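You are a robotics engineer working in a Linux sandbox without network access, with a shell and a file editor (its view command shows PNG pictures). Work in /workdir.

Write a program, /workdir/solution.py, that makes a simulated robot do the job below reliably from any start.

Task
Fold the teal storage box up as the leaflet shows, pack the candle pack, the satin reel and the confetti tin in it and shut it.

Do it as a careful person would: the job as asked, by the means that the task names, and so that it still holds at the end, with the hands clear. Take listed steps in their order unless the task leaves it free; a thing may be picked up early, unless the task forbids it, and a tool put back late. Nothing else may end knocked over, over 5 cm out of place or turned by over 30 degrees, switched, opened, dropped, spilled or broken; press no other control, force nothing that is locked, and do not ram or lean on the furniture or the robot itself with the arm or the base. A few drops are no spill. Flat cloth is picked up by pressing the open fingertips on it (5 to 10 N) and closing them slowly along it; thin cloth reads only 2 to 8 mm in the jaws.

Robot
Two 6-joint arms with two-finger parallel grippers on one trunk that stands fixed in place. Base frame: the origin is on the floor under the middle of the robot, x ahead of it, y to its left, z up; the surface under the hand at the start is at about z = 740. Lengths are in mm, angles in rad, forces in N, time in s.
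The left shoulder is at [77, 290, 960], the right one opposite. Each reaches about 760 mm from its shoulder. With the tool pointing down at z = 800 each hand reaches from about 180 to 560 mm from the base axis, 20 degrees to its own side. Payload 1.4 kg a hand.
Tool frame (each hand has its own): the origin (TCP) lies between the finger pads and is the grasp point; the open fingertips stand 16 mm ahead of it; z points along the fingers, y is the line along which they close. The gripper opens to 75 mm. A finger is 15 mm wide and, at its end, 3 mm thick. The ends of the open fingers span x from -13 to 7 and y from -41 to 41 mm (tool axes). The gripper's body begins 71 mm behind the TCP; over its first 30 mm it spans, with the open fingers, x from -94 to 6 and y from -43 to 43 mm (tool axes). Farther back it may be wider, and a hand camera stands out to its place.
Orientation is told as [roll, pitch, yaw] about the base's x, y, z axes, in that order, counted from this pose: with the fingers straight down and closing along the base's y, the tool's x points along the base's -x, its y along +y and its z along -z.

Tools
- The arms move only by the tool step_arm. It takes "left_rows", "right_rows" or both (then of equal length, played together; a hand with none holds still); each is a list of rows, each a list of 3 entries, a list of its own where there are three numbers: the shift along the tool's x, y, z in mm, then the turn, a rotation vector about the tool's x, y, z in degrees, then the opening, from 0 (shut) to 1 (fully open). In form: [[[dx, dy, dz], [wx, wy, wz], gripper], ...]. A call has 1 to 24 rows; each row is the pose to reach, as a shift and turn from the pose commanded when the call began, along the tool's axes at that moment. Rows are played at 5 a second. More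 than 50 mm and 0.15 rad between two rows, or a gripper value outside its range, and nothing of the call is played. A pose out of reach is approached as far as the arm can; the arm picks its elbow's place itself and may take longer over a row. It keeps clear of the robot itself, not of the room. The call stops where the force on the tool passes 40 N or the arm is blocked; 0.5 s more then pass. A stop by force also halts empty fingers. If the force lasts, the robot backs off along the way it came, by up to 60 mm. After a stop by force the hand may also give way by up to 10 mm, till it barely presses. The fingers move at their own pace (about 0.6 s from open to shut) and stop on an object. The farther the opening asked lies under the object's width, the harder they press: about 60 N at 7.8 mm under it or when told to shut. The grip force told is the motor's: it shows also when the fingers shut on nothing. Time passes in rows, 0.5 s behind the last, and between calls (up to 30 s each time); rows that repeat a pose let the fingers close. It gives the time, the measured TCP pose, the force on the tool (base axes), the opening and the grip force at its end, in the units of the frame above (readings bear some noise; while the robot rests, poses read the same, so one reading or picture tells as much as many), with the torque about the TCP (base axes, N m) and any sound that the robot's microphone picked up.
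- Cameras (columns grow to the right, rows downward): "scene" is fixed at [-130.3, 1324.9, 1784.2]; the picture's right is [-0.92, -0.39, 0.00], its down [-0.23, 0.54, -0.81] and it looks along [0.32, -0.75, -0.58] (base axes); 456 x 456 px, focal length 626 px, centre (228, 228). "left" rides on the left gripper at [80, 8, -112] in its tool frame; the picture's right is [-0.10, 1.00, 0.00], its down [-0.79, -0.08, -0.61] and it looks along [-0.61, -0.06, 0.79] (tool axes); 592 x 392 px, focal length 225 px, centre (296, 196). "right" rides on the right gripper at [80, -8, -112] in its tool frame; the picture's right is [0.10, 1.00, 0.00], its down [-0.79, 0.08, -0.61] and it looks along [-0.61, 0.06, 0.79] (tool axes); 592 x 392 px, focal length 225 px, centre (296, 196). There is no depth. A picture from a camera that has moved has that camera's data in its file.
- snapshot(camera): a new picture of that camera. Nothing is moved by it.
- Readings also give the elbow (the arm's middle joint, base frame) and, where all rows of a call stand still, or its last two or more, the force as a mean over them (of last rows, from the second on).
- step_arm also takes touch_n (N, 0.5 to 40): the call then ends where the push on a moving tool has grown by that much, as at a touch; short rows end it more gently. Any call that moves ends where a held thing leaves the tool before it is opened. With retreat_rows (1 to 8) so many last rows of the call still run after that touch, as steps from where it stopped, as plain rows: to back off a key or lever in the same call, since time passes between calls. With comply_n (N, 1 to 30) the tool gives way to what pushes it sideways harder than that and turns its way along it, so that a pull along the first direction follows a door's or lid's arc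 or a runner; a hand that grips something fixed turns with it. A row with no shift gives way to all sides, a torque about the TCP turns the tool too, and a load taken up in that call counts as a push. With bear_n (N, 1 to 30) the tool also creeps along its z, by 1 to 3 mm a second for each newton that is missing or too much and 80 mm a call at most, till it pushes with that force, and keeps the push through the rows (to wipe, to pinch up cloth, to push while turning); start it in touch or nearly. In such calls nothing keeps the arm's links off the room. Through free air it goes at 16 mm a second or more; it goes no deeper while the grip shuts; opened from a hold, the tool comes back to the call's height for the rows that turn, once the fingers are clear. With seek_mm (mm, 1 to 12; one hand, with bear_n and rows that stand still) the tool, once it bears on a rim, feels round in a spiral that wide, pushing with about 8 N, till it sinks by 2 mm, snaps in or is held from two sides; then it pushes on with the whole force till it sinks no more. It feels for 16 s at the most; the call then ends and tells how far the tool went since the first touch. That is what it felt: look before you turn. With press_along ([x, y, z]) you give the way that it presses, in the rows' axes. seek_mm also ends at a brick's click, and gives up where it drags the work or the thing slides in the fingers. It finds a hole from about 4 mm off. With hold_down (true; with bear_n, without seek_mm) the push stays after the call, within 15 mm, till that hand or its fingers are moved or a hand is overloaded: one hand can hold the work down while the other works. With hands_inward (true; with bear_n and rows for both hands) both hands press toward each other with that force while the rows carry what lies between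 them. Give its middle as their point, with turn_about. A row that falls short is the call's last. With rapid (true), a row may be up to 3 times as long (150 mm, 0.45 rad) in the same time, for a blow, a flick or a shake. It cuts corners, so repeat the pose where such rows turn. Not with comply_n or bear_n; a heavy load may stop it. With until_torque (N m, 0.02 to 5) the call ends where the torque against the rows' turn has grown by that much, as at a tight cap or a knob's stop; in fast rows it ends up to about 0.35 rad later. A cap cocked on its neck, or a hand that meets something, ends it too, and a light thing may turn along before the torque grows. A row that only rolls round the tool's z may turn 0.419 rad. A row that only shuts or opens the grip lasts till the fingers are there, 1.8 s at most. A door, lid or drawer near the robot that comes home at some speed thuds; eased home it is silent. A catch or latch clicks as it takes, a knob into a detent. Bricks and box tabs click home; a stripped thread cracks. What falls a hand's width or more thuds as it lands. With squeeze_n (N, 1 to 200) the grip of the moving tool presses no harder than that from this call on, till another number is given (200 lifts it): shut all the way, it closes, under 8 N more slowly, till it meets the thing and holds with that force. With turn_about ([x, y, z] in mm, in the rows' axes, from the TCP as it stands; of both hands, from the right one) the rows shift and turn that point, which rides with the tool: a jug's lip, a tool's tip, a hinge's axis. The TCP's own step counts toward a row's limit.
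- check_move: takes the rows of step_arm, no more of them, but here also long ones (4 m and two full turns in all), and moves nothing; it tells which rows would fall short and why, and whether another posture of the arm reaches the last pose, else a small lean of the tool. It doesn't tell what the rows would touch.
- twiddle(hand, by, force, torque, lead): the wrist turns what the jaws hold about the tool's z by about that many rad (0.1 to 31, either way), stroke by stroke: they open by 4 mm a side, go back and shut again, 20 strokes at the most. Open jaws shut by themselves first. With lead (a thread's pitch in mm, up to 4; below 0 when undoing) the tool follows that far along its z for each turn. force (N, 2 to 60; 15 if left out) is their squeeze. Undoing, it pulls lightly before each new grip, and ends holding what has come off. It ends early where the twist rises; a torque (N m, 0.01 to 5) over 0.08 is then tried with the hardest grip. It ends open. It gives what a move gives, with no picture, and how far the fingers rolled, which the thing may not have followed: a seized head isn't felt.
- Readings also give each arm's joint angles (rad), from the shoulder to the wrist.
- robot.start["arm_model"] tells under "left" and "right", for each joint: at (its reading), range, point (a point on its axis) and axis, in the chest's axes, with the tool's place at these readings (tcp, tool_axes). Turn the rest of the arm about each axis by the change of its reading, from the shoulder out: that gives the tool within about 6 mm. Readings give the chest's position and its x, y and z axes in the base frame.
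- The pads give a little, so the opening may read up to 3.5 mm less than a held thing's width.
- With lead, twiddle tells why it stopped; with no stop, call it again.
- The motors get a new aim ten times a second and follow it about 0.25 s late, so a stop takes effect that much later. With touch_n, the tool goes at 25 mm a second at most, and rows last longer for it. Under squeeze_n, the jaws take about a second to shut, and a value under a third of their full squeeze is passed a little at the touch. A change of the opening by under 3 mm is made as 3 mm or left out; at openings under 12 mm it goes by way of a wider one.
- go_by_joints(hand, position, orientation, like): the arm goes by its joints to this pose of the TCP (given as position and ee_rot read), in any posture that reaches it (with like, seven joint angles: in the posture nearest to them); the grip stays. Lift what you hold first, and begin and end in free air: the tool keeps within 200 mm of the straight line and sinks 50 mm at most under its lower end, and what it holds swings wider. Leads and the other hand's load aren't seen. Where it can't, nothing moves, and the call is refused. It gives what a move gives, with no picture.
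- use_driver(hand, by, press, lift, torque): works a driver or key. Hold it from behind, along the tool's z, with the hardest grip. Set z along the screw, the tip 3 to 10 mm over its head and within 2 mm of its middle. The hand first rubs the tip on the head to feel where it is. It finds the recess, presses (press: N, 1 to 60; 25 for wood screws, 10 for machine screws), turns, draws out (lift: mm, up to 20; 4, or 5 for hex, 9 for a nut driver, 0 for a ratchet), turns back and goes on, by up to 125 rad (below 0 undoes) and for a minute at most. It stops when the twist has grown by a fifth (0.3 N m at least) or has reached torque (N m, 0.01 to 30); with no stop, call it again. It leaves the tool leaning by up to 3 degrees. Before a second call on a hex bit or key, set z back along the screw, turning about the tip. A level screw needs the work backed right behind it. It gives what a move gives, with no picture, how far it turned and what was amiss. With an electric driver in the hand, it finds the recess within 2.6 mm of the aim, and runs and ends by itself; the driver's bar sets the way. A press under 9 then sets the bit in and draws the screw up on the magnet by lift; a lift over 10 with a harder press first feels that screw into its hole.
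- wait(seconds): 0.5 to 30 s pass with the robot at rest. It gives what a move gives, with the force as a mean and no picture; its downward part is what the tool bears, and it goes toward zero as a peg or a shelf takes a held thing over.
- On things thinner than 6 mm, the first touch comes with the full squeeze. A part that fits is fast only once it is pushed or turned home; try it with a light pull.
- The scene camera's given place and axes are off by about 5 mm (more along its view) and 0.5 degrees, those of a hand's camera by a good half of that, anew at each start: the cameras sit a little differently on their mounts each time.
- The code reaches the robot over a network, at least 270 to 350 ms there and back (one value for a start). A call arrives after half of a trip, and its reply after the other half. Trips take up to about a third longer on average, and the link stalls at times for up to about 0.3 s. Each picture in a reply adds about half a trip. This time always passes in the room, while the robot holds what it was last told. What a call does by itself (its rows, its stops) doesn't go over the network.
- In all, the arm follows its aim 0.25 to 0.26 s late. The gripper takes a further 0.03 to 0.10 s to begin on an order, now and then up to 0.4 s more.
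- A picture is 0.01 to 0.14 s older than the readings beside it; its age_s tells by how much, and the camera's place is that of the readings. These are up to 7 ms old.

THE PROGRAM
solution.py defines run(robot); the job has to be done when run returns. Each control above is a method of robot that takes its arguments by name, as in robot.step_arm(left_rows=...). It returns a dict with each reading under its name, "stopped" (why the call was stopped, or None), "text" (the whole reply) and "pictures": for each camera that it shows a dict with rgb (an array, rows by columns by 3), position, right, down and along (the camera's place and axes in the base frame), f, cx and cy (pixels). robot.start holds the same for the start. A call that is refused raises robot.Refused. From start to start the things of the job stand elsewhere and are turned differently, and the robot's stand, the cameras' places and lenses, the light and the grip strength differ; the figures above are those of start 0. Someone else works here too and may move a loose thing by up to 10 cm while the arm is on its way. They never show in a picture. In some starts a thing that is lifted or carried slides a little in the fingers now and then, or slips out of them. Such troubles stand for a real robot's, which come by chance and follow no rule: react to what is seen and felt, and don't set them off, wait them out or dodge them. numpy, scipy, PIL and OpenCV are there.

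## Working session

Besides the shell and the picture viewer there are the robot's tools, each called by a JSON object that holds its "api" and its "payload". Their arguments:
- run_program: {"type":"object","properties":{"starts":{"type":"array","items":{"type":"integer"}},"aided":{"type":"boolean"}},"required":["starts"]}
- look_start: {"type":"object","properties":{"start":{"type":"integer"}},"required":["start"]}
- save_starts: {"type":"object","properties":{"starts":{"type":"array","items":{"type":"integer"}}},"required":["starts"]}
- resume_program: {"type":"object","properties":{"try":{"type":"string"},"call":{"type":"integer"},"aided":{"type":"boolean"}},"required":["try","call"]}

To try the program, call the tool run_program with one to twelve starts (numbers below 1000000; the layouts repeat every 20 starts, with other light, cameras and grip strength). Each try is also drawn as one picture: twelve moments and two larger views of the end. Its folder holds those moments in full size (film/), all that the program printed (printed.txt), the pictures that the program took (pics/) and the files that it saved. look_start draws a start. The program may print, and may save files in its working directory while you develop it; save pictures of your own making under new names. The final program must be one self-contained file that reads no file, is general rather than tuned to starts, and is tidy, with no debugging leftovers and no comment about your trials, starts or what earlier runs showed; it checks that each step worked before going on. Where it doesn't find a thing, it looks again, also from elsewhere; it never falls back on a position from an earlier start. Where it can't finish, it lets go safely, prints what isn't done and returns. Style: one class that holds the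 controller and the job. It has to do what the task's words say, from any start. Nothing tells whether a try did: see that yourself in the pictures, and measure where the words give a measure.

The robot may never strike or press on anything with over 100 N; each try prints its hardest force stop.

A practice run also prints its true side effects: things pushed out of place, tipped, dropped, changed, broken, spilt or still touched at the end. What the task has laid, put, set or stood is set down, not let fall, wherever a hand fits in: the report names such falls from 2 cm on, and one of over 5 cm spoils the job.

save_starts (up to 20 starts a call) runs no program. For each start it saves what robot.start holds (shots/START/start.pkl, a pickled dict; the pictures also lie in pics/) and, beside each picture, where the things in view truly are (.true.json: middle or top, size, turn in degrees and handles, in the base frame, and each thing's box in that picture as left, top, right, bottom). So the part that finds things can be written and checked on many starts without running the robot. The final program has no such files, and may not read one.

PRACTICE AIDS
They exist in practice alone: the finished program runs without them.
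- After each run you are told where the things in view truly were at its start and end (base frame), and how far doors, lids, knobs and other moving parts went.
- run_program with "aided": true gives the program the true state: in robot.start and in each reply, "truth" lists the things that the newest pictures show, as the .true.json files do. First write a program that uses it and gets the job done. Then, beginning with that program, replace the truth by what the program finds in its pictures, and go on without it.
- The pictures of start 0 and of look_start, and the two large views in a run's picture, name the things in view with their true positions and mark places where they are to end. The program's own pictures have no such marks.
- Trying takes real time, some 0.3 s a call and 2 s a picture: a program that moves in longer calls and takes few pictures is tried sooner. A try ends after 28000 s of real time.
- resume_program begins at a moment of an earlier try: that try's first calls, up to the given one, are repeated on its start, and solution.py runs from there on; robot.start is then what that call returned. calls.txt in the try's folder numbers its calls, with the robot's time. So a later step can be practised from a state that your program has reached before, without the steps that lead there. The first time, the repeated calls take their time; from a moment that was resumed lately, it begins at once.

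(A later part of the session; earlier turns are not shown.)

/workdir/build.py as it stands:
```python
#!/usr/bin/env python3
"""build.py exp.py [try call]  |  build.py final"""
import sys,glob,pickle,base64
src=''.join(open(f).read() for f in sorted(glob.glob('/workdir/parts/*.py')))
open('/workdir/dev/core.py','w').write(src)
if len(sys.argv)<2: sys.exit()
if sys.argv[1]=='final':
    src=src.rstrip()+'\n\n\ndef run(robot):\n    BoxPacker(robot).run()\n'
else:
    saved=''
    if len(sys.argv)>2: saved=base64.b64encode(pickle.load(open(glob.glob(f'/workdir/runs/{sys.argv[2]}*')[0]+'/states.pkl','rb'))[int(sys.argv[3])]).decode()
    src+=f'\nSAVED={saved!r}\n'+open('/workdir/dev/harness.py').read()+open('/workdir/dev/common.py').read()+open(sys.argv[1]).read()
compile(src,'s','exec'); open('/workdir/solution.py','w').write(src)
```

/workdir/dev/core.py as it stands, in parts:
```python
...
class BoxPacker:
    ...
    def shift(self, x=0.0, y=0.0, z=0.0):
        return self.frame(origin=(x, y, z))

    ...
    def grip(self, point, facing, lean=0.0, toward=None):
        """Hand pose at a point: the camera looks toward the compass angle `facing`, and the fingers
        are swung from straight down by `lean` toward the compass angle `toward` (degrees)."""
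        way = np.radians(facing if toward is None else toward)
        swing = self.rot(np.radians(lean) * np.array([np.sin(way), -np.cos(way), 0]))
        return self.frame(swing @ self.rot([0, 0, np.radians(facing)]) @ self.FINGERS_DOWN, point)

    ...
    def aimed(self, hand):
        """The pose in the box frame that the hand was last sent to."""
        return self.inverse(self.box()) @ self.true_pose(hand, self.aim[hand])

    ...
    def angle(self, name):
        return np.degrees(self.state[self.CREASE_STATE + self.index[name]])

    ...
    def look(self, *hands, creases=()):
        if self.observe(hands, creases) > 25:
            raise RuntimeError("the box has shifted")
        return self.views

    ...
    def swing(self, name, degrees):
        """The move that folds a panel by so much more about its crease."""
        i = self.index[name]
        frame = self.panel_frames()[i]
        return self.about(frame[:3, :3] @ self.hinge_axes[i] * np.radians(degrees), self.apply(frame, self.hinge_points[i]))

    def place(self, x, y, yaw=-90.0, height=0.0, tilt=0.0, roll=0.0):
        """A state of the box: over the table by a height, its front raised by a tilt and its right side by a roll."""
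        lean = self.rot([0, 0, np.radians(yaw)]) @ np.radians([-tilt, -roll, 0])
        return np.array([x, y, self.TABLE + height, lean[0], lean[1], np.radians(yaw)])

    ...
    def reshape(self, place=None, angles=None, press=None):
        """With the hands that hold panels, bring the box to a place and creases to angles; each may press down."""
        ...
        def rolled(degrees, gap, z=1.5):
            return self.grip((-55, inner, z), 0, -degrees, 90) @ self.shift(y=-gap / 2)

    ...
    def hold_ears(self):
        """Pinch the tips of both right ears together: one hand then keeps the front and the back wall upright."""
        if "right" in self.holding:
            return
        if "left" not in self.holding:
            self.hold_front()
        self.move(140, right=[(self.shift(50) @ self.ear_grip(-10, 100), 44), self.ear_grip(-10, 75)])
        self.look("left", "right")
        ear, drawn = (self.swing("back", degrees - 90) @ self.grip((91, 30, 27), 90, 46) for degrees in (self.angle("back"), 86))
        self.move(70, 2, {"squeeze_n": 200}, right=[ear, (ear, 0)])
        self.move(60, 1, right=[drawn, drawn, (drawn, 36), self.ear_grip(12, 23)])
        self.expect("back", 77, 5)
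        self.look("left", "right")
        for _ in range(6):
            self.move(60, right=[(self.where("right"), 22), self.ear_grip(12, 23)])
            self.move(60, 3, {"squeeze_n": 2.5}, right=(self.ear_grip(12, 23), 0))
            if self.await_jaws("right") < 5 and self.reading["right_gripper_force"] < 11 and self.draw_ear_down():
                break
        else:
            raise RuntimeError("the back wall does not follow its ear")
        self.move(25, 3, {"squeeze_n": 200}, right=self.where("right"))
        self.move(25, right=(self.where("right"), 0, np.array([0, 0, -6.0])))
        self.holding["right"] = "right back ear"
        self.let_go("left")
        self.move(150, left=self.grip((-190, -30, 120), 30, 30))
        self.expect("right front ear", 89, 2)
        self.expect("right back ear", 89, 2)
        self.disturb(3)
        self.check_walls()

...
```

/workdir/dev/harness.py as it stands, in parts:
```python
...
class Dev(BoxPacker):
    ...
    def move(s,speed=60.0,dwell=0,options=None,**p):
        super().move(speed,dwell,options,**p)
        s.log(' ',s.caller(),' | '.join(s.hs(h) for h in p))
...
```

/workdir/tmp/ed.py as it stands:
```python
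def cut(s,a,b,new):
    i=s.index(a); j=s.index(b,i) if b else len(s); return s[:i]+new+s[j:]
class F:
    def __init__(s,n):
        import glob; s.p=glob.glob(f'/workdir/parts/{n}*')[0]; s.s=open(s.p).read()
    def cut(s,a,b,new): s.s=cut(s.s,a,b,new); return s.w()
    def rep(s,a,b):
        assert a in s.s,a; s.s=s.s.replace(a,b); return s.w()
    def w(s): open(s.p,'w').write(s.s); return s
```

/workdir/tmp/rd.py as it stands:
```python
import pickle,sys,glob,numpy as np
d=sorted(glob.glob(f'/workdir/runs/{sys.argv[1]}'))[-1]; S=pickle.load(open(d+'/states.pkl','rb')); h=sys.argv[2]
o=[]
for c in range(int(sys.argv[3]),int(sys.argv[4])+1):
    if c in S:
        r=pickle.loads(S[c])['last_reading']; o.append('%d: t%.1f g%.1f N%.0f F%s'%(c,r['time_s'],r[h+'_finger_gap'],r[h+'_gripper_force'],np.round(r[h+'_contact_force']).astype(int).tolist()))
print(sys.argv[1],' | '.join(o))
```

```bash
cd /workdir; ./L 1 | grep "LOOK\|FAIL\|ROLLED\|click\|reshape\|end" | cut -c1-170 | sed -n '5,40p'
```

```text
[159] ROLLED o90.3 t69.6 i110.5 edge x87.2 z2.8 F87.6 B90.8 Lfe89.8 Lbe89.8 l -92,-2,19 off -2,2,-2 g8.5 tilt 0.3 yaw -1.0 N50
[159] FAIL test ['close_left', 'roll_side', '_ls', 'ls']
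[167] withdraw LOOK l36/135 r239/389 m4  box 390,157 y-91 (+2-2-0 y-0) F=69? B=79? Rfe=85(T93) Rbe=85? Ri=4(T-0) Rw=3(T0) Lfe=79(T86) Lbe=88 Lo=46(T52) Lt=48 Li=66(T63) L
[169] take_front LOOK l89/237 m7  box 391,157 y-91 (+1-2-0 y-0) Rfe=85(T93) Ri=4(T-0) Rw=1? Lfe=79(T86) Lo=45(T52) Li=65 Lw=-3(T0)
[172]   reshape l -45,-48,40 off 2,15,6 g2.5
[174] hold_front LOOK l22/132 r153/383 m11  box 405,158 y-92 (+2-5+4 y-0) F=83(T80) B=79(T78) Rfe=85(T93) Ri=4(T-0) Lfe=78(T86) Lo=45(T51) Li=65(T63) Lw=-3(T0)
[177] hold_ears LOOK l19/136 r149/299 m11  box 406,157 y-92 (+1-4+4 y-0) F=82(T80) B=79(T78) Rfe=85(T93) Rbe=86(T92) Ro=-2(T1) Ri=6? Lfe=78(T86) Lo=44(T51) Li=65 Lw=-5?
[181] hold_ears LOOK l61/129 r76/251 m10  box 406,157 y-92 (+2-3+4 y-0) F=83(T80) B=75(T78) Rfe=86(T93) Rbe=86(T91) Ro=-2(T1) Ri=6(T-0) Lfe=78(T86) Lo=44(T51)
[189] draw_ear_down LOOK l19/107 r63/181 m9  box 406,158 y-92 (+3-3+4 y-0) F=83(T80) B=87(T88) Rfe=86(T91) Rbe=86(T90) Ro=-2(T1) Ri=6(T-0) Lfe=78(T86) Lo=44(T51)
[195] check_walls LOOK l54/143 r106/195 m5  box 414,158 y-94 (+3-4+3 y-2) F=85(T80) B=86(T88) Rfe=89 Rbe=89 Ro=-2(T0) Ri=6(T-0) Lfe=78(T86) Lo=44(T52) Li=65(T61)
[196]   reshape r 95,10,8 off 0,2,1 g2.0
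[199] roll_side LOOK l100/215 r120/196 m4  box 416,156 y-90 (-0-1+3 y-2) F=84(T80) B=86(T88) Ro=-2(T0) Ri=6(T-0) Lfe=78? Lo=44(T52) Lt=46(T49) Li=65(T61)
[201]   reshape r 92,0,7 off 1,-0,-2 g2.0
[204] check_walls LOOK l100/214 r128/186 m8  box 415,159 y-91 (-0-4+2 y-1) F=83? B=88 Ro=-2(T0) Ri=6(T-0) Lfe=78(T86) Lo=62 Lt=40(T49) Li=69(T61) Lw=-3(T0)
[209] ROLLED o90.4 t60.6 i119.0 edge x87.1 z3.8 F81.1 B87.8 Lfe89.9 Lbe89.9 l -88,-8,16 off 2,-4,-5 g8.5 tilt -0.4 yaw -0.4 N42
[240] lock_side LOOK l74/185 r77/181 m7  box 415,158 y-91 (+2-8+1 y-1) F=88(T82) Ro=-2(T1) Ri=6(T-0) Lfe=90 Lo=90(T59) Lt=81(T37) Li=99(T72) Lw=-3(T0)
[240] FAIL the tabs of the left wall did not click ['close_left', 'roll_side', '_ls', 'ls', 'lock_side']
[248] withdraw LOOK l43/161 r223/372 m4  box 414,153 y-91 (+2-4-0 y-1) F=70? B=77? Rfe=81(T88) Rbe=81? Ro=-2 Ri=5(T-0) Lfe=87 Lbe=91 Lo=47(T52) Lt=45(T36) Li=64(T71) Lw=-
[250] take_front LOOK l119/240 m6  box 414,153 y-91 (+2-4-0 y-1) B=78(T79) Rfe=81(T88) Ri=6(T-0) Lfe=85(T88) Lo=48(T52) Lt=45(T36) Li=64(T71) Lw=-4(T0)
[253]   reshape l -49,-79,35 off 1,8,-0 g2.5
[255] hold_front LOOK l13/94 r208/375 m4  box 397,159 y-91 (+2-4-0 y-0) F=85 B=77 lid=3(T-0) Rfe=80(T88) Ri=6(T-0) Lfe=84(T88) Lo=47(T50) Lt=44(T36) Li=64(T71) Lw=-4(T0)
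[258] hold_ears LOOK l12/91 r195/308 m5  box 396,159 y-91 (+2-4-0 y-0) lid=4? Rfe=81(T88) Rbe=81(T88) Rt=-3(T0) Ri=5? Lfe=84(T88) Lo=47(T50) Lt=44(T36) Li=65(T71) Lw=-5?
[262] hold_ears LOOK l34/86 r161/253 m4  box 396,159 y-91 (+2-3-0 y-0) B=76(T79) Rfe=81(T88) Rbe=81(T91) Rt=-2 Ri=4(T-0) Lfe=85(T88) Lbe=92(T90) Lo=47(T50) Lt=44(T36) Li=
[271] draw_ear_down LOOK l17/68 r167/218 m4  box 396,159 y-91 (+2-3-0 y-0) B=87 Rfe=81(T92) Rbe=81(T91) Ri=3(T-0) Lfe=85(T88) Lbe=92(T90) Lo=47(T50) Lt=44(T36) Li=65(T71)
[277] check_walls LOOK l45/134 r151/226 m5  box 401,162 y-94 (+3-2-0 y-0) B=86(T88) Rfe=89 Rbe=89 Ri=3(T-0) Lfe=85(T88) Lbe=92? Lo=47? Lt=44(T24) Li=65(T56) Lw=-5(T0)
[278]   reshape r 92,18,18 off -1,1,1 g2.0
[281] roll_side LOOK l62/207 r158/224 m3  box 401,161 y-89 (+2+1-0 y-1) B=86(T88) lid=3(T-0) Ri=3(T-0) Lfe=84? Lt=44(T24) Li=65(T56) Lw=-4(T0)
[283]   reshape r 91,8,16 off -1,-1,-1 g2.0
[286] check_walls LOOK l113/224 r182/230 m8  box 400,164 y-90 (+3-3+1 y+0) B=86? lid=3? Ri=3(T-0) Lfe=84(T88) Lo=61 Lt=34 Li=69 Lw=-3(T0)
[291] ROLLED o90.1 t66.8 i113.2 edge x87.2 z3.2 F85.8 B88.5 Lfe89.6 Lbe89.6 l -90,-6,17 off -0,-2,-4 g8.5 tilt -0.3 yaw -1.1 N51
[322] lock_side LOOK l35/200 r71/202 m12  box 400,164 y-90 (-2-8+1 y+2) F=88? B=90 Rfe=89(T92) Rbe=87(T91) Ri=3(T-0) Lfe=90 Lo=90(T56) Lt=81(T37) Li=99(T72) Lw=-3(T0)
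[322] FAIL the tabs of the left wall did not click ['close_left', 'roll_side', '_ls', 'ls', 'lock_side']
[322] end 587.0 cpu 25
```

```bash
cd /workdir/tmp && cat > e103.py <<'EOF'
from ed import F
w=F('60')
w.rep('''        return self.swing("front", degrees - 90) @ self.grip((-45, -56.5, 36.4), 0, lean)''',
'''        return self.swing("front", degrees - 90) @ self.grip((-18 if self.curled("left") else -45, -56.5, 36.4), 0, lean)''')
w.rep('''        self.reshape(self.place(385, 160), {"front": self.UPRIGHT}, {"left": 2})
        self.look("left", "right")
''','''        for _ in range(3):
            self.reshape(self.place(385, 160), {"front": self.UPRIGHT}, {"left": 2})
            self.look("left", "right")
            if abs(self.angle("front") - self.UPRIGHT) < 2:
                break
''')
F('50').rep('''    def lies_flat(self):''','''    def curled(self, hand):
        """Whether the side flap of a hand has already been rolled."""
        return self.angle(hand + " inner") > 30

    def lies_flat(self):''')
F('70').rep('''curled = self.angle(f"{hand} inner") > 30''','''curled = self.curled(hand)''')
EOF
python3 e103.py; cd ..;  ./build.py dev/e1.py 097_start21 145; grep -h "hold_front LOOK" runs/092*/log.txt | grep -o " F=[0-9]*[(T0-9)?]*" | tr '\n' ' '; grep -h ROLLED runs/092*/log.txt | grep -o " [FB][0-9.]\+" | tr '\n' ' '
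```

```text
 F=86  F=87  F=87  F=87  F=87  F=88  F=85  F=87  F=86  F=87  F=87  F=87  F=87  F=88  F=87  F=87  F=85  F=87  F88.1  F88.2  F88.2  F88.3  F89.6  F89.7  F88.0  B86.2  F88.1  F89.4  B88.0  F89.4  F87.2  B90.3  F87.5  F87.0  F87.5  F88.2  F88.3  F88.3  F88.4 
```

{"api": "resume_program", "payload": {"try": "097_start21", "call": 145, "aided": true}}

```text
start 21: the program ran to its end; ended at 451 s after 117 calls; force stops 1, the hardest at 40 N; side effects: box right front ear is still touched; box right back ear is still touched; box left side is still touched; box left roll is still touched; box left inner is still touched; picture: runs/103_start21/film.png
truly, at the start (base frame, mm): teal storage box middle [397.0, 155.0, 741.0], turned -90.0 degrees; candle pack middle [538.0, -166.0, 753.0], turned -87.0 degrees; teal storage box inside top [401.0, 155.0, 743.0], turned -90.0 degrees; satin reel middle [443.0, -166.0, 754.0], turned -100.0 degrees; confetti tin middle [363.0, -166.0, 754.0], turned -80.0 degrees; teal storage box front wall middle [311.0, 156.0, 741.0], turned to 0.0 degrees (shut 90.0, open 0.0); teal storage box left front ear middle [312.0, 271.0, 741.0], turned to -0.0 degrees (shut 90.0, open 0.0); teal storage box left outer wall middle [398.0, 279.0, 741.0], turned to -0.0 degrees (shut 90.0, open 0.0); parts tray middle [458.0, -166.0, 745.0], turned -90.0 degrees; teal storage box back wall middle [485.0, 155.0, 741.0], turned to -0.0 degrees (shut 90.0, open 0.0); teal storage box left wall top middle [398.0, 313.0, 741.0], turned to 0.0 degrees (shut 90.0, open 0.0); teal storage box right front ear middle [311.0, 41.0, 741.0], turned to -0.0 degrees (shut 90.0, open 0.0); teal storage box left back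 ear middle [484.0, 270.0, 741.0], turned to 0.0 degrees (shut 90.0, open 0.0); teal storage box right outer wall middle [397.0, 31.0, 741.0], turned to -0.0 degrees (shut 90.0, open 0.0); teal storage box right inner wall middle [396.0, -36.0, 741.0], turned to 0.0 degrees (shut 90.0, open 0.0); teal storage box left inner wall middle [398.0, 346.0, 741.0], turned to 0.0 degrees (shut 90.0, open 0.0)
truly, at the end (base frame, mm): teal storage box middle [408.0, 145.0, 741.0], turned -92.0 degrees; candle pack middle [538.0, -166.0, 753.0], turned -87.0 degrees; satin reel middle [443.0, -166.0, 754.0], turned -100.0 degrees; confetti tin middle [363.0, -166.0, 754.0], turned -80.0 degrees; teal storage box left front ear middle [380.0, 235.0, 771.0], turned to 93.3 degrees (shut 90.0, open 0.0); teal storage box left outer wall middle [412.0, 244.0, 772.0], turned to 79.5 degrees (shut 90.0, open 0.0); teal storage box right front ear middle [373.0, 57.0, 771.0], turned to 91.7 degrees (shut 90.0, open 0.0); teal storage box right back ear middle [435.0, 55.0, 770.0], turned to 91.5 degrees (shut 90.0, open 0.0); teal storage box right outer wall middle [403.0, 21.0, 742.0], turned to 0.5 degrees (shut 90.0, open 0.0); teal storage box left inner wall middle [411.0, 221.0, 800.0], turned to 114.1 degrees (shut 90.0, open 0.0); teal storage box left back ear middle [446.0, 218.0, 770.0], turned to 128.5 degrees (shut 90.0, open 0.0); teal storage box left wall top middle [412.0, 250.0, 805.0], turned to 1.3 degrees (shut 90.0, open 0.0); teal storage box right wall top middle [402.0, -13.0, 742.0], turned to 0.1 degrees (shut 90.0, open 0.0); teal storage box front wall middle [351.0, 147.0, 772.0], turned to 89.9 degrees (shut 90.0, open 0.0); teal storage box back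 wall middle [463.0, 143.0, 772.0], turned to 92.2 degrees (shut 90.0, open 0.0); teal storage box right inner wall middle [401.0, -46.0, 742.0], turned to 0.0 degrees (shut 90.0, open 0.0)
truly, parts that move: teal storage box front wall turns from 90 (shut) to 0 (open) degrees: 0 at the start, 0 to 89.9 on the way, 89.9 at the end; teal storage box left front ear turns from 90 (shut) to 0 (open) degrees: -0 at the start, -0 to 95.9 on the way, 93.3 at the end; teal storage box left outer wall turns from 90 (shut) to 0 (open) degrees: -0 at the start, -0 to 90.5 on the way, 79.5 at the end; teal storage box back wall turns from 90 (shut) to 0 (open) degrees: -0 at the start, -0 to 92.2 on the way, 92.2 at the end; teal storage box left wall top turns from 90 (shut) to 0 (open) degrees: 0 at the start, 0 to 98.6 on the way, 1.3 at the end; teal storage box right front ear turns from 90 (shut) to 0 (open) degrees: -0 at the start, -0 to 92.7 on the way, 91.7 at the end; teal storage box left back ear turns from 90 (shut) to 0 (open) degrees: 0 at the start, 0 to 130 on the way, 128.5 at the end; teal storage box right outer wall turns from 90 (shut) to 0 (open) degrees: -0 at the start, -0 to 10.6 on the way, 0.5 at the end
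Trying to roll and lock the left wall: test
Trying to roll and lock the left wall: a move fell short: stopped in row 9 (left hand): the force on the tool passed its limit at 40 N (the readings are from after the stop); the commanded pose is now the measured one
```

```bash
cd /workdir; ./L 1 | grep "LOOK\|FAIL\|ROLLED\|click\|reshape\|end" | cut -c1-120 | sed -n '5,40p'
```

```text
[159] ROLLED o90.2 t69.1 i111.0 edge x87.3 z2.9 F87.6 B90.8 Lfe89.7 Lbe89.7 l -93,-4,18 off -3,0,-3 g8.5 tilt 0.5 yaw -0
[159] FAIL test ['close_left', 'roll_side', '_ls', 'ls']
[167] withdraw LOOK l38/140 r247/389 m5  box 388,159 y-91 (+3-1-0 y-0) F=70? B=79? Rfe=84(T92) Rbe=85? Ri=3(T0) Lfe=88 L
[169] take_front LOOK l104/214 m4  box 390,160 y-91 (+1-2-0 y-0) Rfe=85(T92) Rbe=88? Ri=3(T0) Lfe=87(T90) Lo=47(T51) Li=
[172]   reshape l -17,-60,35 off 0,1,-0 g2.5
[174] hold_front LOOK l12/112 r194/340 m3  box 391,159 y-91 (+1-2-0 y-0) F=87 B=79(T77) Rfe=84(T92) Rbe=88(T92) Ri=4? Lf
[177] hold_ears LOOK l10/110 r169/220 m3  box 390,160 y-91 (+2-3-0 y-0) B=79(T77) Rfe=84(T92) Rbe=88(T92) Lfe=85(T90) Lo
[181] hold_ears LOOK l13/85 r189/255 m5  box 390,161 y-91 (+2-3-0 y+1) B=80 Rfe=86(T92) Rbe=88(T91) Ri=3(T0) Lfe=85(T90)
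[194] draw_ear_down LOOK l17/79 r160/200 m3  box 390,161 y-91 (+2-3-0 y+1) B=87 Rfe=86(T93) Rbe=88(T93) Ri=3(T0) Lfe=85(
[200] check_walls LOOK l37/117 r85/204 m16  box 386,161 y-92 (+2+15+4 y+0) B=90(T87) Rfe=89 Rbe=89 Ri=3(T0) Lfe=85(T75) 
[201]   reshape r 78,8,15 off -1,-2,1 g2.2
[204] roll_side LOOK l19/264 r122/229 m9  box 389,178 y-91 (-4-3+3 y+1) F=88(T87) B=90(T87) Rbe=86 Ri=2 Lfe=85(T75) Lo=4
[205] FAIL a move fell short: stopped in row 9 (left hand): the force on the tool passed its limit at 40 N (the readings
[213] withdraw LOOK l69/166 r258/438 m9  box 382,178 y-89 (+3-3-0 y-1) F=69? B=80? lid=3? Rfe=80? Rbe=81? Ri=5(T0) Lfe=8
[215] take_front LOOK l70/183 m4  box 383,178 y-89 (+2-3-0 y-1) lid=-0 Rfe=79(T88) Ri=4(T0) Lfe=84(T75) Lbe=82(T89) Lt=3
[218]   reshape l -1,-43,26 off 1,11,-1 g2.2
[220] hold_front LOOK l11/130 r180/337 m13  box 400,160 y-90 (+3-4-0 y-0) F=85 B=79(T78) Rfe=79(T88) Rbe=82(T88) Ri=5(T0
[221]   reshape l -19,-61,26 off 1,14,-0 g2.2
[223] hold_front LOOK l13/126 r172/335 m13  box 400,160 y-90 (+3-4-0 y-0) B=79 Rfe=79(T88) Rbe=82(T88) Ri=5(T0) Lfe=82(T
[224]   reshape l -19,-60,26 off 0,14,-0 g2.2
[226] hold_front LOOK l15/111 r155/320 m12  box 399,160 y-89 (+4-4-0 y-1) Rfe=79(T88) Rbe=82(T88) Ri=6(T0) Lfe=83(T75) L
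[229] hold_ears LOOK l14/112 r155/234 m9  box 400,160 y-90 (+3-4-0 y-0) Rfe=79(T88) Rbe=82(T88) Rt=-3(T0) Ri=5(T0) Lfe=8
[233] hold_ears LOOK l15/85 r183/242 m9  box 400,160 y-90 (+3-4-0 y-0) Rfe=79(T88) Rbe=82(T91) Rt=-3(T0) Ri=4(T0) Lfe=83
[242] draw_ear_down LOOK l7/75 r164/194 m8  box 399,160 y-90 (+4-4-0 y-0) B=85 Rfe=79(T92) Rbe=82(T92) Rt=-2 Ri=4(T0) Lf
[248] check_walls LOOK l59/138 r168/187 m3  box 399,160 y-90 (+4-4-0 y-0) Rfe=89 Rbe=89 Ri=4(T0) Lfe=83(T75) Lbe=82? Lt=
[249]   reshape r 92,9,13 off 0,1,1 g2.0
[252] roll_side LOOK l151/241 r169/186 m4  box 401,159 y-90 (+2-2+1 y-0) Ri=3(T0) Lfe=83? Lt=35(T40) Li=55(T49)
[254]   reshape r 90,6,12 off 1,1,-1 g2.0
[257] check_walls LOOK l97/183 r150/193 m8  box 401,157 y-91 (+3-4-0 y-0) Rfe=89(T93) Ri=3(T0) Lfe=84(T93) Lbe=82(T94) L
[262] ROLLED o79.4 t1.3 i114.1 edge x46.0 z52.3 F89.9 B92.2 Lfe93.3 Lbe128.6 l -64,4,6 off 26,8,-15 g54.5 tilt -4.2 yaw 
[262] FAIL the left wall did not roll over the ears ['close_left', 'roll_side', '_ls', 'ls', 'lock_side']
[262] end 450.4 cpu 24
```

```bash
cd /workdir/tmp && cat > e104.py <<'EOF'
from ed import F
F('70').rep('''        self.move(150, left=self.grip((-190, -30, 120), 30, 30))''','''        self.move(150, left=[self.shift(z=40) @ self.aimed("left"), self.grip((-190, -30, 120), 30, 30)])''')
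EOF
python3 e104.py; cd ..; python3 tmp/rd.py 103_start21 left 201 206;  grep "^\[20[0-8]\]" runs/103_start21/log.txt | cut -c1-100; ./B "d.go(tries=3)"
```

```text
103_start21 201: t349.9 g39.5 N0 F[-1, -1, -1] | 202: t353.4 g0.0 N39 F[0, 1, -1] | 203: t353.4 g0.0 N39 F[0, 1, -1] | 204: t353.4 g0.0 N39 F[0, 1, -1] | 205: t357.2 g0.0 N0 F[0, 1, 1] | 206: t358.8 g25.0 N0 F[1, 0, -3]
[200] check_walls LOOK l37/117 r85/204 m16  box 386,161 y-92 (+2+15+4 y+0) B=90(T87) Rfe=89 Rbe=89 R
[201]   reshape r 78,8,15 off -1,-2,1 g2.2
[202]   roll_side l -221,-3,64 off 22,-6,-46 g0.0
[204] roll_side LOOK l19/264 r122/229 m9  box 389,178 y-91 (-4-3+3 y+1) F=88(T87) B=90(T87) Rbe=86 R
[205] !! ['stopped in row 9 (left hand): the force on the tool passed its limit at 40 N (the reading
[205] FAIL a move fell short: stopped in row 9 (left hand): the force on the tool passed its limit a
[206]   let_go l -216,-17,19 off -0,-0,-5 g25.0
[207]   withdraw l -200,-16,92 off -0,1,-3 g25.0
[208]   home l -227,-29,131 off -0,-0,-4 g75.0
```

{"api": "run_program", "payload": {"starts": [22,25,30,31,32,33,34,35,36,37], "aided": true}}

```text
start 22: the program ran to its end; ended at 643 s after 348 calls; force stops 0; side effects: none; picture: runs/104_start22/film.png
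truly, at the start (base frame, mm): teal storage box middle [401.0, 170.0, 741.0], turned -90.0 degrees; candle pack middle [532.0, -176.0, 753.0], turned -81.0 degrees; teal storage box inside top [405.0, 170.0, 743.0], turned -90.0 degrees; satin reel middle [438.0, -186.0, 754.0], turned -94.0 degrees; confetti tin middle [358.0, -194.0, 754.0], turned -74.0 degrees; teal storage box right front ear middle [316.0, 55.0, 741.0], turned to -0.0 degrees (shut 90.0, open 0.0); teal storage box front wall middle [314.0, 170.0, 741.0], turned to 0.0 degrees (shut 90.0, open 0.0); parts tray middle [453.0, -185.0, 745.0], turned -84.0 degrees; teal storage box right outer wall middle [402.0, 46.0, 741.0], turned to -0.0 degrees (shut 90.0, open 0.0); teal storage box right wall top middle [402.0, 13.0, 741.0], turned to 0.0 degrees (shut 90.0, open 0.0); teal storage box right inner wall middle [402.0, -21.0, 741.0], turned to 0.0 degrees (shut 90.0, open 0.0); teal storage box left front ear middle [315.0, 285.0, 741.0], turned to -0.0 degrees (shut 90.0, open 0.0); teal storage box right back ear middle [487.0, 56.0, 741.0], turned to 0.0 degrees (shut 90.0, open 0.0); teal storage box back wall middle [488.0, 171.0, 741.0], turned to -0.0 degrees (shut 90.0, open 0.0); teal storage box left outer wall middle [400.0, 294.0, 741.0], turned to -0.0 degrees (shut 90.0, open 0.0); teal storage box left wall top middle [400.0, 328.0, 741.0], turned to 0.0 degrees (shut 90.0, open 0.0)
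truly, at the end (base frame, mm): teal storage box middle [397.0, 44.0, 741.0], turned -90.0 degrees; parts tray middle [453.0, -185.0, 745.0], turned -84.0 degrees; teal storage box left wall top middle [397.0, 135.0, 803.0], turned to 80.4 degrees (shut 90.0, open 0.0); teal storage box left outer wall middle [397.0, 138.0, 772.0], turned to 89.6 degrees (shut 90.0, open 0.0); teal storage box left inner wall middle [397.0, 131.0, 774.0], turned to 98.8 degrees (shut 90.0, open 0.0); teal storage box right wall top middle [397.0, -46.0, 803.0], turned to 80.6 degrees (shut 90.0, open 0.0); teal storage box right outer wall middle [397.0, -49.0, 772.0], turned to 89.6 degrees (shut 90.0, open 0.0); teal storage box right inner wall middle [397.0, -42.0, 774.0], turned to 98.6 degrees (shut 90.0, open 0.0); teal storage box lid middle [397.0, 44.0, 800.0], turned to 91.2 degrees (shut 90.0, open 0.0); teal storage box front wall middle [340.0, 44.0, 772.0], turned to 89.2 degrees (shut 90.0, open 0.0); dusting rag middle [779.0, -235.0, 752.0], its own corners [[701.0, -207.0, 745.0], [701.0, -272.0, 741.0], [839.0, -344.0, 741.0], [894.0, -219.0, 742.0]], 32% lying open; window rag middle [747.0, 475.0, 755.0], its own corners [[767.0, 506.0, 742.0], [808.0, 405.0, 775.0], [713.0, 375.0, 774.0], [669.0, 549.0, 744.0]], 37% lying open
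truly, parts that move: teal storage box right front ear turns from 90 (shut) to 0 (open) degrees: -0 at the start, -0 to 157.1 on the way, 89.5 at the end; teal storage box front wall turns from 90 (shut) to 0 (open) degrees: 0 at the start, 0 to 123.2 on the way, 89.2 at the end; teal storage box right outer wall turns from 90 (shut) to 0 (open) degrees: -0 at the start, -0.5 to 90.5 on the way, 89.6 at the end; teal storage box right wall top turns from 90 (shut) to 0 (open) degrees: 0 at the start, -0.1 to 98.3 on the way, 80.6 at the end; teal storage box right inner wall turns from 90 (shut) to 0 (open) degrees: 0 at the start, -0.1 to 109.9 on the way, 98.6 at the end; teal storage box left front ear turns from 90 (shut) to 0 (open) degrees: -0 at the start, -0.3 to 163.6 on the way, 89.6 at the end; teal storage box right back ear turns from 90 (shut) to 0 (open) degrees: 0 at the start, -6.1 to 155.5 on the way, 89.5 at the end; teal storage box back wall turns from 90 (shut) to 0 (open) degrees: -0 at the start, -0.1 to 91.3 on the way, 91.2 at the end
The box is folded, packed and shut.

start 25: the program ran to its end; ended at 633 s after 347 calls; force stops 0; side effects: none; picture: runs/104_start25/film.png
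truly, at the start (base frame, mm): teal storage box middle [395.0, 164.0, 741.0], turned -108.0 degrees; candle pack middle [535.0, -164.0, 753.0], turned -86.0 degrees; teal storage box inside top [399.0, 162.0, 743.0], turned -108.0 degrees; satin reel middle [440.0, -166.0, 754.0], turned -99.0 degrees; confetti tin middle [360.0, -169.0, 754.0], turned -79.0 degrees; teal storage box right front ear middle [278.0, 82.0, 741.0], turned to -0.0 degrees (shut 90.0, open 0.0); teal storage box front wall middle [313.0, 191.0, 741.0], turned to 0.0 degrees (shut 90.0, open 0.0); teal storage box right outer wall middle [356.0, 46.0, 741.0], turned to -0.0 degrees (shut 90.0, open 0.0); teal storage box right wall top middle [346.0, 14.0, 741.0], turned to 0.0 degrees (shut 90.0, open 0.0); teal storage box right inner wall middle [335.0, -18.0, 741.0], turned to 0.0 degrees (shut 90.0, open 0.0); teal storage box right back ear middle [440.0, 28.0, 741.0], turned to 0.0 degrees (shut 90.0, open 0.0); teal storage box back wall middle [478.0, 136.0, 741.0], turned to -0.0 degrees (shut 90.0, open 0.0); teal storage box left front ear middle [350.0, 300.0, 741.0], turned to -0.0 degrees (shut 90.0, open 0.0); teal storage box left outer wall middle [434.0, 281.0, 741.0], turned to -0.0 degrees (shut 90.0, open 0.0); teal storage box left wall top middle [445.0, 314.0, 741.0], turned to 0.0 degrees (shut 90.0, open 0.0); teal storage box left back ear middle [513.0, 246.0, 741.0], turned to 0.0 degrees (shut 90.0, open 0.0)
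truly, at the end (base frame, mm): parts tray middle [455.0, -166.0, 745.0], turned -89.0 degrees; teal storage box left wall top middle [391.0, 137.0, 803.0], turned to 79.8 degrees (shut 90.0, open 0.0); teal storage box left outer wall middle [391.0, 141.0, 772.0], turned to 89.6 degrees (shut 90.0, open 0.0); teal storage box left inner wall middle [391.0, 134.0, 774.0], turned to 99.4 degrees (shut 90.0, open 0.0); teal storage box right wall top middle [396.0, -43.0, 803.0], turned to 79.9 degrees (shut 90.0, open 0.0); teal storage box right outer wall middle [396.0, -46.0, 772.0], turned to 89.6 degrees (shut 90.0, open 0.0); teal storage box right inner wall middle [396.0, -39.0, 774.0], turned to 99.3 degrees (shut 90.0, open 0.0); teal storage box lid middle [394.0, 47.0, 800.0], turned to 91.2 degrees (shut 90.0, open 0.0); teal storage box front wall middle [337.0, 46.0, 772.0], turned to 89.2 degrees (shut 90.0, open 0.0); dusting rag middle [779.0, -235.0, 752.0], its own corners [[701.0, -207.0, 745.0], [701.0, -271.0, 741.0], [839.0, -343.0, 741.0], [894.0, -218.0, 742.0]], 32% lying open
truly, parts that move: teal storage box right front ear turns from 90 (shut) to 0 (open) degrees: -0 at the start, -0 to 155.9 on the way, 89.5 at the end; teal storage box front wall turns from 90 (shut) to 0 (open) degrees: 0 at the start, 0 to 121 on the way, 89.2 at the end; teal storage box right outer wall turns from 90 (shut) to 0 (open) degrees: -0 at the start, -0.8 to 90.5 on the way, 89.6 at the end; teal storage box right wall top turns from 90 (shut) to 0 (open) degrees: 0 at the start, -0.1 to 98.9 on the way, 79.9 at the end; teal storage box right inner wall turns from 90 (shut) to 0 (open) degrees: 0 at the start, 0 to 109.8 on the way, 99.3 at the end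; teal storage box right back ear turns from 90 (shut) to 0 (open) degrees: 0 at the start, -7.4 to 157.4 on the way, 89.5 at the end; teal storage box back wall turns from 90 (shut) to 0 (open) degrees: -0 at the start, -0.1 to 91.3 on the way, 91.2 at the end; teal storage box left front ear turns from 90 (shut) to 0 (open) degrees: -0 at the start, -0.3 to 163 on the way, 89.5 at the end
The box is folded, packed and shut.

start 30: the program ran to its end; ended at 609 s after 329 calls; force stops 0; side effects: none; picture: runs/104_start30/film.png
truly, at the start (base frame, mm): teal storage box middle [382.0, 129.0, 741.0], turned -105.0 degrees; candle pack middle [518.0, -199.0, 753.0], turned -95.0 degrees; teal storage box inside top [385.0, 128.0, 743.0], turned -105.0 degrees; satin reel middle [424.0, -186.0, 754.0], turned -108.0 degrees; confetti tin middle [345.0, -175.0, 754.0], turned -88.0 degrees; teal storage box front wall middle [298.0, 152.0, 741.0], turned to 0.0 degrees (shut 90.0, open 0.0); teal storage box right front ear middle [269.0, 40.0, 741.0], turned to -0.0 degrees (shut 90.0, open 0.0); teal storage box right outer wall middle [350.0, 9.0, 741.0], turned to -0.0 degrees (shut 90.0, open 0.0); teal storage box right wall top middle [341.0, -23.0, 741.0], turned to 0.0 degrees (shut 90.0, open 0.0); teal storage box back wall middle [466.0, 107.0, 741.0], turned to -0.0 degrees (shut 90.0, open 0.0); teal storage box right back ear middle [435.0, -4.0, 741.0], turned to 0.0 degrees (shut 90.0, open 0.0); teal storage box right inner wall middle [333.0, -55.0, 741.0], turned to 0.0 degrees (shut 90.0, open 0.0); teal storage box left front ear middle [328.0, 262.0, 741.0], turned to -0.0 degrees (shut 90.0, open 0.0);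 teal storage box left outer wall middle [413.0, 249.0, 741.0], turned to -0.0 degrees (shut 90.0, open 0.0); parts tray middle [439.0, -188.0, 745.0], turned -98.0 degrees; teal storage box left back ear middle [494.0, 218.0, 741.0], turned to 0.0 degrees (shut 90.0, open 0.0)
truly, at the end (base frame, mm): parts tray middle [439.0, -188.0, 745.0], turned -98.0 degrees; teal storage box left wall top middle [399.0, 137.0, 803.0], turned to 80.2 degrees (shut 90.0, open 0.0); teal storage box left outer wall middle [399.0, 141.0, 772.0], turned to 89.6 degrees (shut 90.0, open 0.0); teal storage box left inner wall middle [399.0, 133.0, 774.0], turned to 99.1 degrees (shut 90.0, open 0.0); teal storage box right wall top middle [398.0, -43.0, 803.0], turned to 79.9 degrees (shut 90.0, open 0.0); teal storage box right outer wall middle [398.0, -46.0, 772.0], turned to 89.6 degrees (shut 90.0, open 0.0); teal storage box right inner wall middle [398.0, -39.0, 774.0], turned to 99.3 degrees (shut 90.0, open 0.0); teal storage box lid middle [399.0, 47.0, 800.0], turned to 91.2 degrees (shut 90.0, open 0.0); teal storage box front wall middle [341.0, 47.0, 772.0], turned to 89.2 degrees (shut 90.0, open 0.0); dusting rag middle [779.0, -235.0, 752.0], its own corners [[701.0, -207.0, 745.0], [701.0, -272.0, 741.0], [839.0, -344.0, 741.0], [894.0, -219.0, 742.0]], 32% lying open; window rag middle [747.0, 475.0, 755.0], its own corners [[767.0, 506.0, 742.0], [808.0, 405.0, 775.0], [713.0, 375.0, 774.0], [669.0, 549.0, 744.0]], 37% lying open; box leaflet middle [792.0, 142.0, 873.0], turned -84.0 degrees
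truly, parts that move: teal storage box front wall turns from 90 (shut) to 0 (open) degrees: 0 at the start, 0 to 124.2 on the way, 89.2 at the end; teal storage box right front ear turns from 90 (shut) to 0 (open) degrees: -0 at the start, -0 to 159.8 on the way, 89.5 at the end; teal storage box right outer wall turns from 90 (shut) to 0 (open) degrees: -0 at the start, -0.5 to 90.4 on the way, 89.6 at the end; teal storage box right wall top turns from 90 (shut) to 0 (open) degrees: 0 at the start, -0.1 to 98.8 on the way, 79.9 at the end; teal storage box back wall turns from 90 (shut) to 0 (open) degrees: -0 at the start, -0.1 to 91.3 on the way, 91.2 at the end; teal storage box right back ear turns from 90 (shut) to 0 (open) degrees: 0 at the start, -3.6 to 153.6 on the way, 89.5 at the end; teal storage box right inner wall turns from 90 (shut) to 0 (open) degrees: 0 at the start, 0 to 107.1 on the way, 99.3 at the end; teal storage box left front ear turns from 90 (shut) to 0 (open) degrees: -0 at the start, -0.3 to 159.1 on the way, 89.5 at the end
The box is folded, packed and shut.

start 31: the program ran to its end; ended at 677 s after 352 calls; force stops 1, the hardest at 40 N; side effects: none; picture: runs/104_start31/film.png
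truly, at the start (base frame, mm): teal storage box middle [378.0, 137.0, 741.0], turned -60.0 degrees; candle pack middle [542.0, -170.0, 753.0], turned -91.0 degrees; teal storage box inside top [381.0, 139.0, 743.0], turned -60.0 degrees; satin reel middle [447.0, -164.0, 754.0], turned -104.0 degrees; confetti tin middle [367.0, -159.0, 754.0], turned -84.0 degrees; teal storage box front wall middle [303.0, 93.0, 741.0], turned to 0.0 degrees (shut 90.0, open 0.0); teal storage box left front ear middle [246.0, 193.0, 741.0], turned to -0.0 degrees (shut 90.0, open 0.0); teal storage box right front ear middle [362.0, -6.0, 741.0], turned to -0.0 degrees (shut 90.0, open 0.0); teal storage box left outer wall middle [316.0, 244.0, 741.0], turned to -0.0 degrees (shut 90.0, open 0.0); teal storage box right outer wall middle [440.0, 29.0, 741.0], turned to -0.0 degrees (shut 90.0, open 0.0); teal storage box back wall middle [453.0, 180.0, 741.0], turned to -0.0 degrees (shut 90.0, open 0.0); teal storage box left wall top middle [299.0, 273.0, 741.0], turned to 0.0 degrees (shut 90.0, open 0.0); teal storage box right wall top middle [457.0, 0.0, 741.0], turned to 0.0 degrees (shut 90.0, open 0.0); teal storage box left back ear middle [394.0, 279.0, 741.0], turned to 0.0 degrees (shut 90.0, open 0.0); teal storage box right back ear middle [510.0, 80.0, 741.0], turned to 0.0 degrees (shut 90.0, open 0.0); teal storage box left inner wall middle [282.0, 302.0, 741.0], turned to 0.0 degrees (shut 90.0, open 0.0)
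truly, at the end (base frame, mm): teal storage box middle [400.0, 47.0, 741.0], turned -89.0 degrees; teal storage box left wall top middle [398.0, 137.0, 803.0], turned to 79.2 degrees (shut 90.0, open 0.0); parts tray middle [462.0, -165.0, 745.0], turned -94.0 degrees; teal storage box left outer wall middle [398.0, 140.0, 772.0], turned to 89.6 degrees (shut 90.0, open 0.0); teal storage box left inner wall middle [399.0, 133.0, 774.0], turned to 100.0 degrees (shut 90.0, open 0.0); teal storage box right wall top middle [401.0, -43.0, 803.0], turned to 80.7 degrees (shut 90.0, open 0.0); teal storage box right outer wall middle [401.0, -47.0, 772.0], turned to 89.6 degrees (shut 90.0, open 0.0); teal storage box right inner wall middle [401.0, -39.0, 774.0], turned to 98.5 degrees (shut 90.0, open 0.0); teal storage box lid middle [400.0, 47.0, 800.0], turned to 91.2 degrees (shut 90.0, open 0.0); teal storage box front wall middle [343.0, 46.0, 772.0], turned to 89.2 degrees (shut 90.0, open 0.0); dusting rag middle [779.0, -235.0, 752.0], its own corners [[701.0, -207.0, 745.0], [701.0, -272.0, 741.0], [839.0, -344.0, 741.0], [894.0, -219.0, 742.0]], 32% lying open
truly, parts that move: teal storage box front wall turns from 90 (shut) to 0 (open) degrees: 0 at the start, 0 to 122.9 on the way, 89.2 at the end; teal storage box left front ear turns from 90 (shut) to 0 (open) degrees: -0 at the start, -0.2 to 159 on the way, 89.5 at the end; teal storage box right front ear turns from 90 (shut) to 0 (open) degrees: -0 at the start, -0 to 159.3 on the way, 89.5 at the end; teal storage box left outer wall turns from 90 (shut) to 0 (open) degrees: -0 at the start, -0 to 90.5 on the way, 89.6 at the end; teal storage box right outer wall turns from 90 (shut) to 0 (open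) degrees: -0 at the start, -0.7 to 90.5 on the way, 89.6 at the end; teal storage box back wall turns from 90 (shut) to 0 (open) degrees: -0 at the start, -0 to 91.3 on the way, 91.2 at the end; teal storage box left wall top turns from 90 (shut) to 0 (open) degrees: 0 at the start, -0.1 to 98.6 on the way, 79.2 at the end; teal storage box right wall top turns from 90 (shut) to 0 (open) degrees: 0 at the start, 0 to 98.6 on the way, 80.7 at the end
Trying to raise the front wall: a move fell short: stopped in row 1 (left hand): the force on the tool passed its limit at 40 N (the readings are from after the stop); the commanded pose is now the measured one
The box is folded, packed and shut.

start 32: the program ran to its end; ended at 604 s after 332 calls; force stops 0; side effects: none; picture: runs/104_start32/film.png
truly, at the start (base frame, mm): teal storage box middle [377.0, 166.0, 741.0], turned -67.0 degrees; candle pack middle [540.0, -190.0, 753.0], turned -76.0 degrees; teal storage box inside top [380.0, 167.0, 743.0], turned -67.0 degrees; satin reel middle [447.0, -208.0, 754.0], turned -89.0 degrees; confetti tin middle [368.0, -223.0, 754.0], turned -69.0 degrees; parts tray middle [462.0, -205.0, 745.0], turned -79.0 degrees; teal storage box front wall middle [297.0, 132.0, 741.0], turned to 0.0 degrees (shut 90.0, open 0.0); teal storage box left front ear middle [253.0, 238.0, 741.0], turned to -0.0 degrees (shut 90.0, open 0.0); teal storage box right front ear middle [343.0, 26.0, 741.0], turned to -0.0 degrees (shut 90.0, open 0.0); teal storage box left outer wall middle [328.0, 280.0, 741.0], turned to -0.0 degrees (shut 90.0, open 0.0); teal storage box right outer wall middle [425.0, 51.0, 741.0], turned to -0.0 degrees (shut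 90.0, open 0.0); teal storage box back wall middle [457.0, 200.0, 741.0], turned to -0.0 degrees (shut 90.0, open 0.0); teal storage box right inner wall middle [452.0, -10.0, 741.0], turned to 0.0 degrees (shut 90.0, open 0.0); teal storage box left wall top middle [315.0, 311.0, 741.0], turned to 0.0 degrees (shut 90.0, open 0.0); teal storage box right wall top middle [439.0, 20.0, 741.0], turned to 0.0 degrees (shut 90.0, open 0.0); teal storage box left back ear middle [411.0, 305.0, 741.0], turned to 0.0 degrees (shut 90.0, open 0.0)
truly, at the end (base frame, mm): parts tray middle [462.0, -205.0, 745.0], turned -79.0 degrees; teal storage box left wall top middle [399.0, 143.0, 803.0], turned to 79.9 degrees (shut 90.0, open 0.0); teal storage box left outer wall middle [399.0, 146.0, 772.0], turned to 89.6 degrees (shut 90.0, open 0.0); teal storage box left inner wall middle [399.0, 139.0, 774.0], turned to 99.3 degrees (shut 90.0, open 0.0); teal storage box right wall top middle [407.0, -37.0, 803.0], turned to 80.0 degrees (shut 90.0, open 0.0); teal storage box right outer wall middle [407.0, -41.0, 772.0], turned to 89.6 degrees (shut 90.0, open 0.0); teal storage box right inner wall middle [407.0, -34.0, 774.0], turned to 99.2 degrees (shut 90.0, open 0.0); teal storage box lid middle [403.0, 53.0, 800.0], turned to 91.2 degrees (shut 90.0, open 0.0); teal storage box front wall middle [346.0, 50.0, 772.0], turned to 89.2 degrees (shut 90.0, open 0.0); dusting rag middle [779.0, -235.0, 752.0], its own corners [[701.0, -207.0, 745.0], [701.0, -272.0, 741.0], [839.0, -344.0, 741.0], [894.0, -219.0, 742.0]], 32% lying open; window rag middle [747.0, 475.0, 755.0], its own corners [[767.0, 506.0, 742.0], [808.0, 405.0, 775.0], [713.0, 375.0, 774.0], [669.0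, 549.0, 744.0]], 37% lying open
truly, parts that move: teal storage box front wall turns from 90 (shut) to 0 (open) degrees: 0 at the start, 0 to 123.7 on the way, 89.2 at the end; teal storage box left front ear turns from 90 (shut) to 0 (open) degrees: -0 at the start, -0.3 to 162.8 on the way, 89.5 at the end; teal storage box right front ear turns from 90 (shut) to 0 (open) degrees: -0 at the start, -0 to 159.5 on the way, 89.5 at the end; teal storage box left outer wall turns from 90 (shut) to 0 (open) degrees: -0 at the start, -0 to 90.5 on the way, 89.6 at the end; teal storage box right outer wall turns from 90 (shut) to 0 (open) degrees: -0 at the start, -0.6 to 90.5 on the way, 89.6 at the end; teal storage box back wall turns from 90 (shut) to 0 (open) degrees: -0 at the start, -0 to 91.3 on the way, 91.2 at the end; teal storage box right inner wall turns from 90 (shut) to 0 (open) degrees: 0 at the start, 0 to 110.1 on the way, 99.2 at the end; teal storage box left wall top turns from 90 (shut) to 0 (open) degrees: 0 at the start, 0 to 98.8 on the way, 79.9 at the end
The box is folded, packed and shut.

start 33: the program ran to its end; ended at 673 s after 354 calls; force stops 0; side effects: none; picture: runs/104_start33/film.png
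truly, at the start (base frame, mm): teal storage box middle [412.0, 136.0, 741.0], turned -72.0 degrees; candle pack middle [531.0, -195.0, 753.0], turned -83.0 degrees; teal storage box inside top [415.0, 137.0, 743.0], turned -72.0 degrees; satin reel middle [436.0, -202.0, 754.0], turned -96.0 degrees; confetti tin middle [357.0, -207.0, 754.0], turned -76.0 degrees; parts tray middle [451.0, -201.0, 745.0], turned -86.0 degrees; teal storage box front wall middle [329.0, 109.0, 741.0], turned to 0.0 degrees (shut 90.0, open 0.0); teal storage box left front ear middle [295.0, 219.0, 741.0], turned to -0.0 degrees (shut 90.0, open 0.0); teal storage box right inner wall middle [470.0, -46.0, 741.0], turned to 0.0 degrees (shut 90.0, open 0.0); teal storage box right front ear middle [365.0, 0.0, 741.0], turned to -0.0 degrees (shut 90.0, open 0.0); teal storage box right wall top middle [460.0, -15.0, 741.0], turned to 0.0 degrees (shut 90.0, open 0.0); teal storage box right outer wall middle [449.0, 17.0, 741.0], turned to -0.0 degrees (shut 90.0, open 0.0); teal storage box left outer wall middle [374.0, 254.0, 741.0], turned to -0.0 degrees (shut 90.0, open 0.0); teal storage box left wall top middle [363.0, 286.0, 741.0], turned to 0.0 degrees (shut 90.0, open 0.0); teal storage box back wall middle [495.0, 162.0, 741.0], turned to -0.0 degrees (shut 90.0, open 0.0); teal storage box left inner wall middle [353.0, 318.0, 741.0], turned to 0.0 degrees (shut 90.0, open 0.0)
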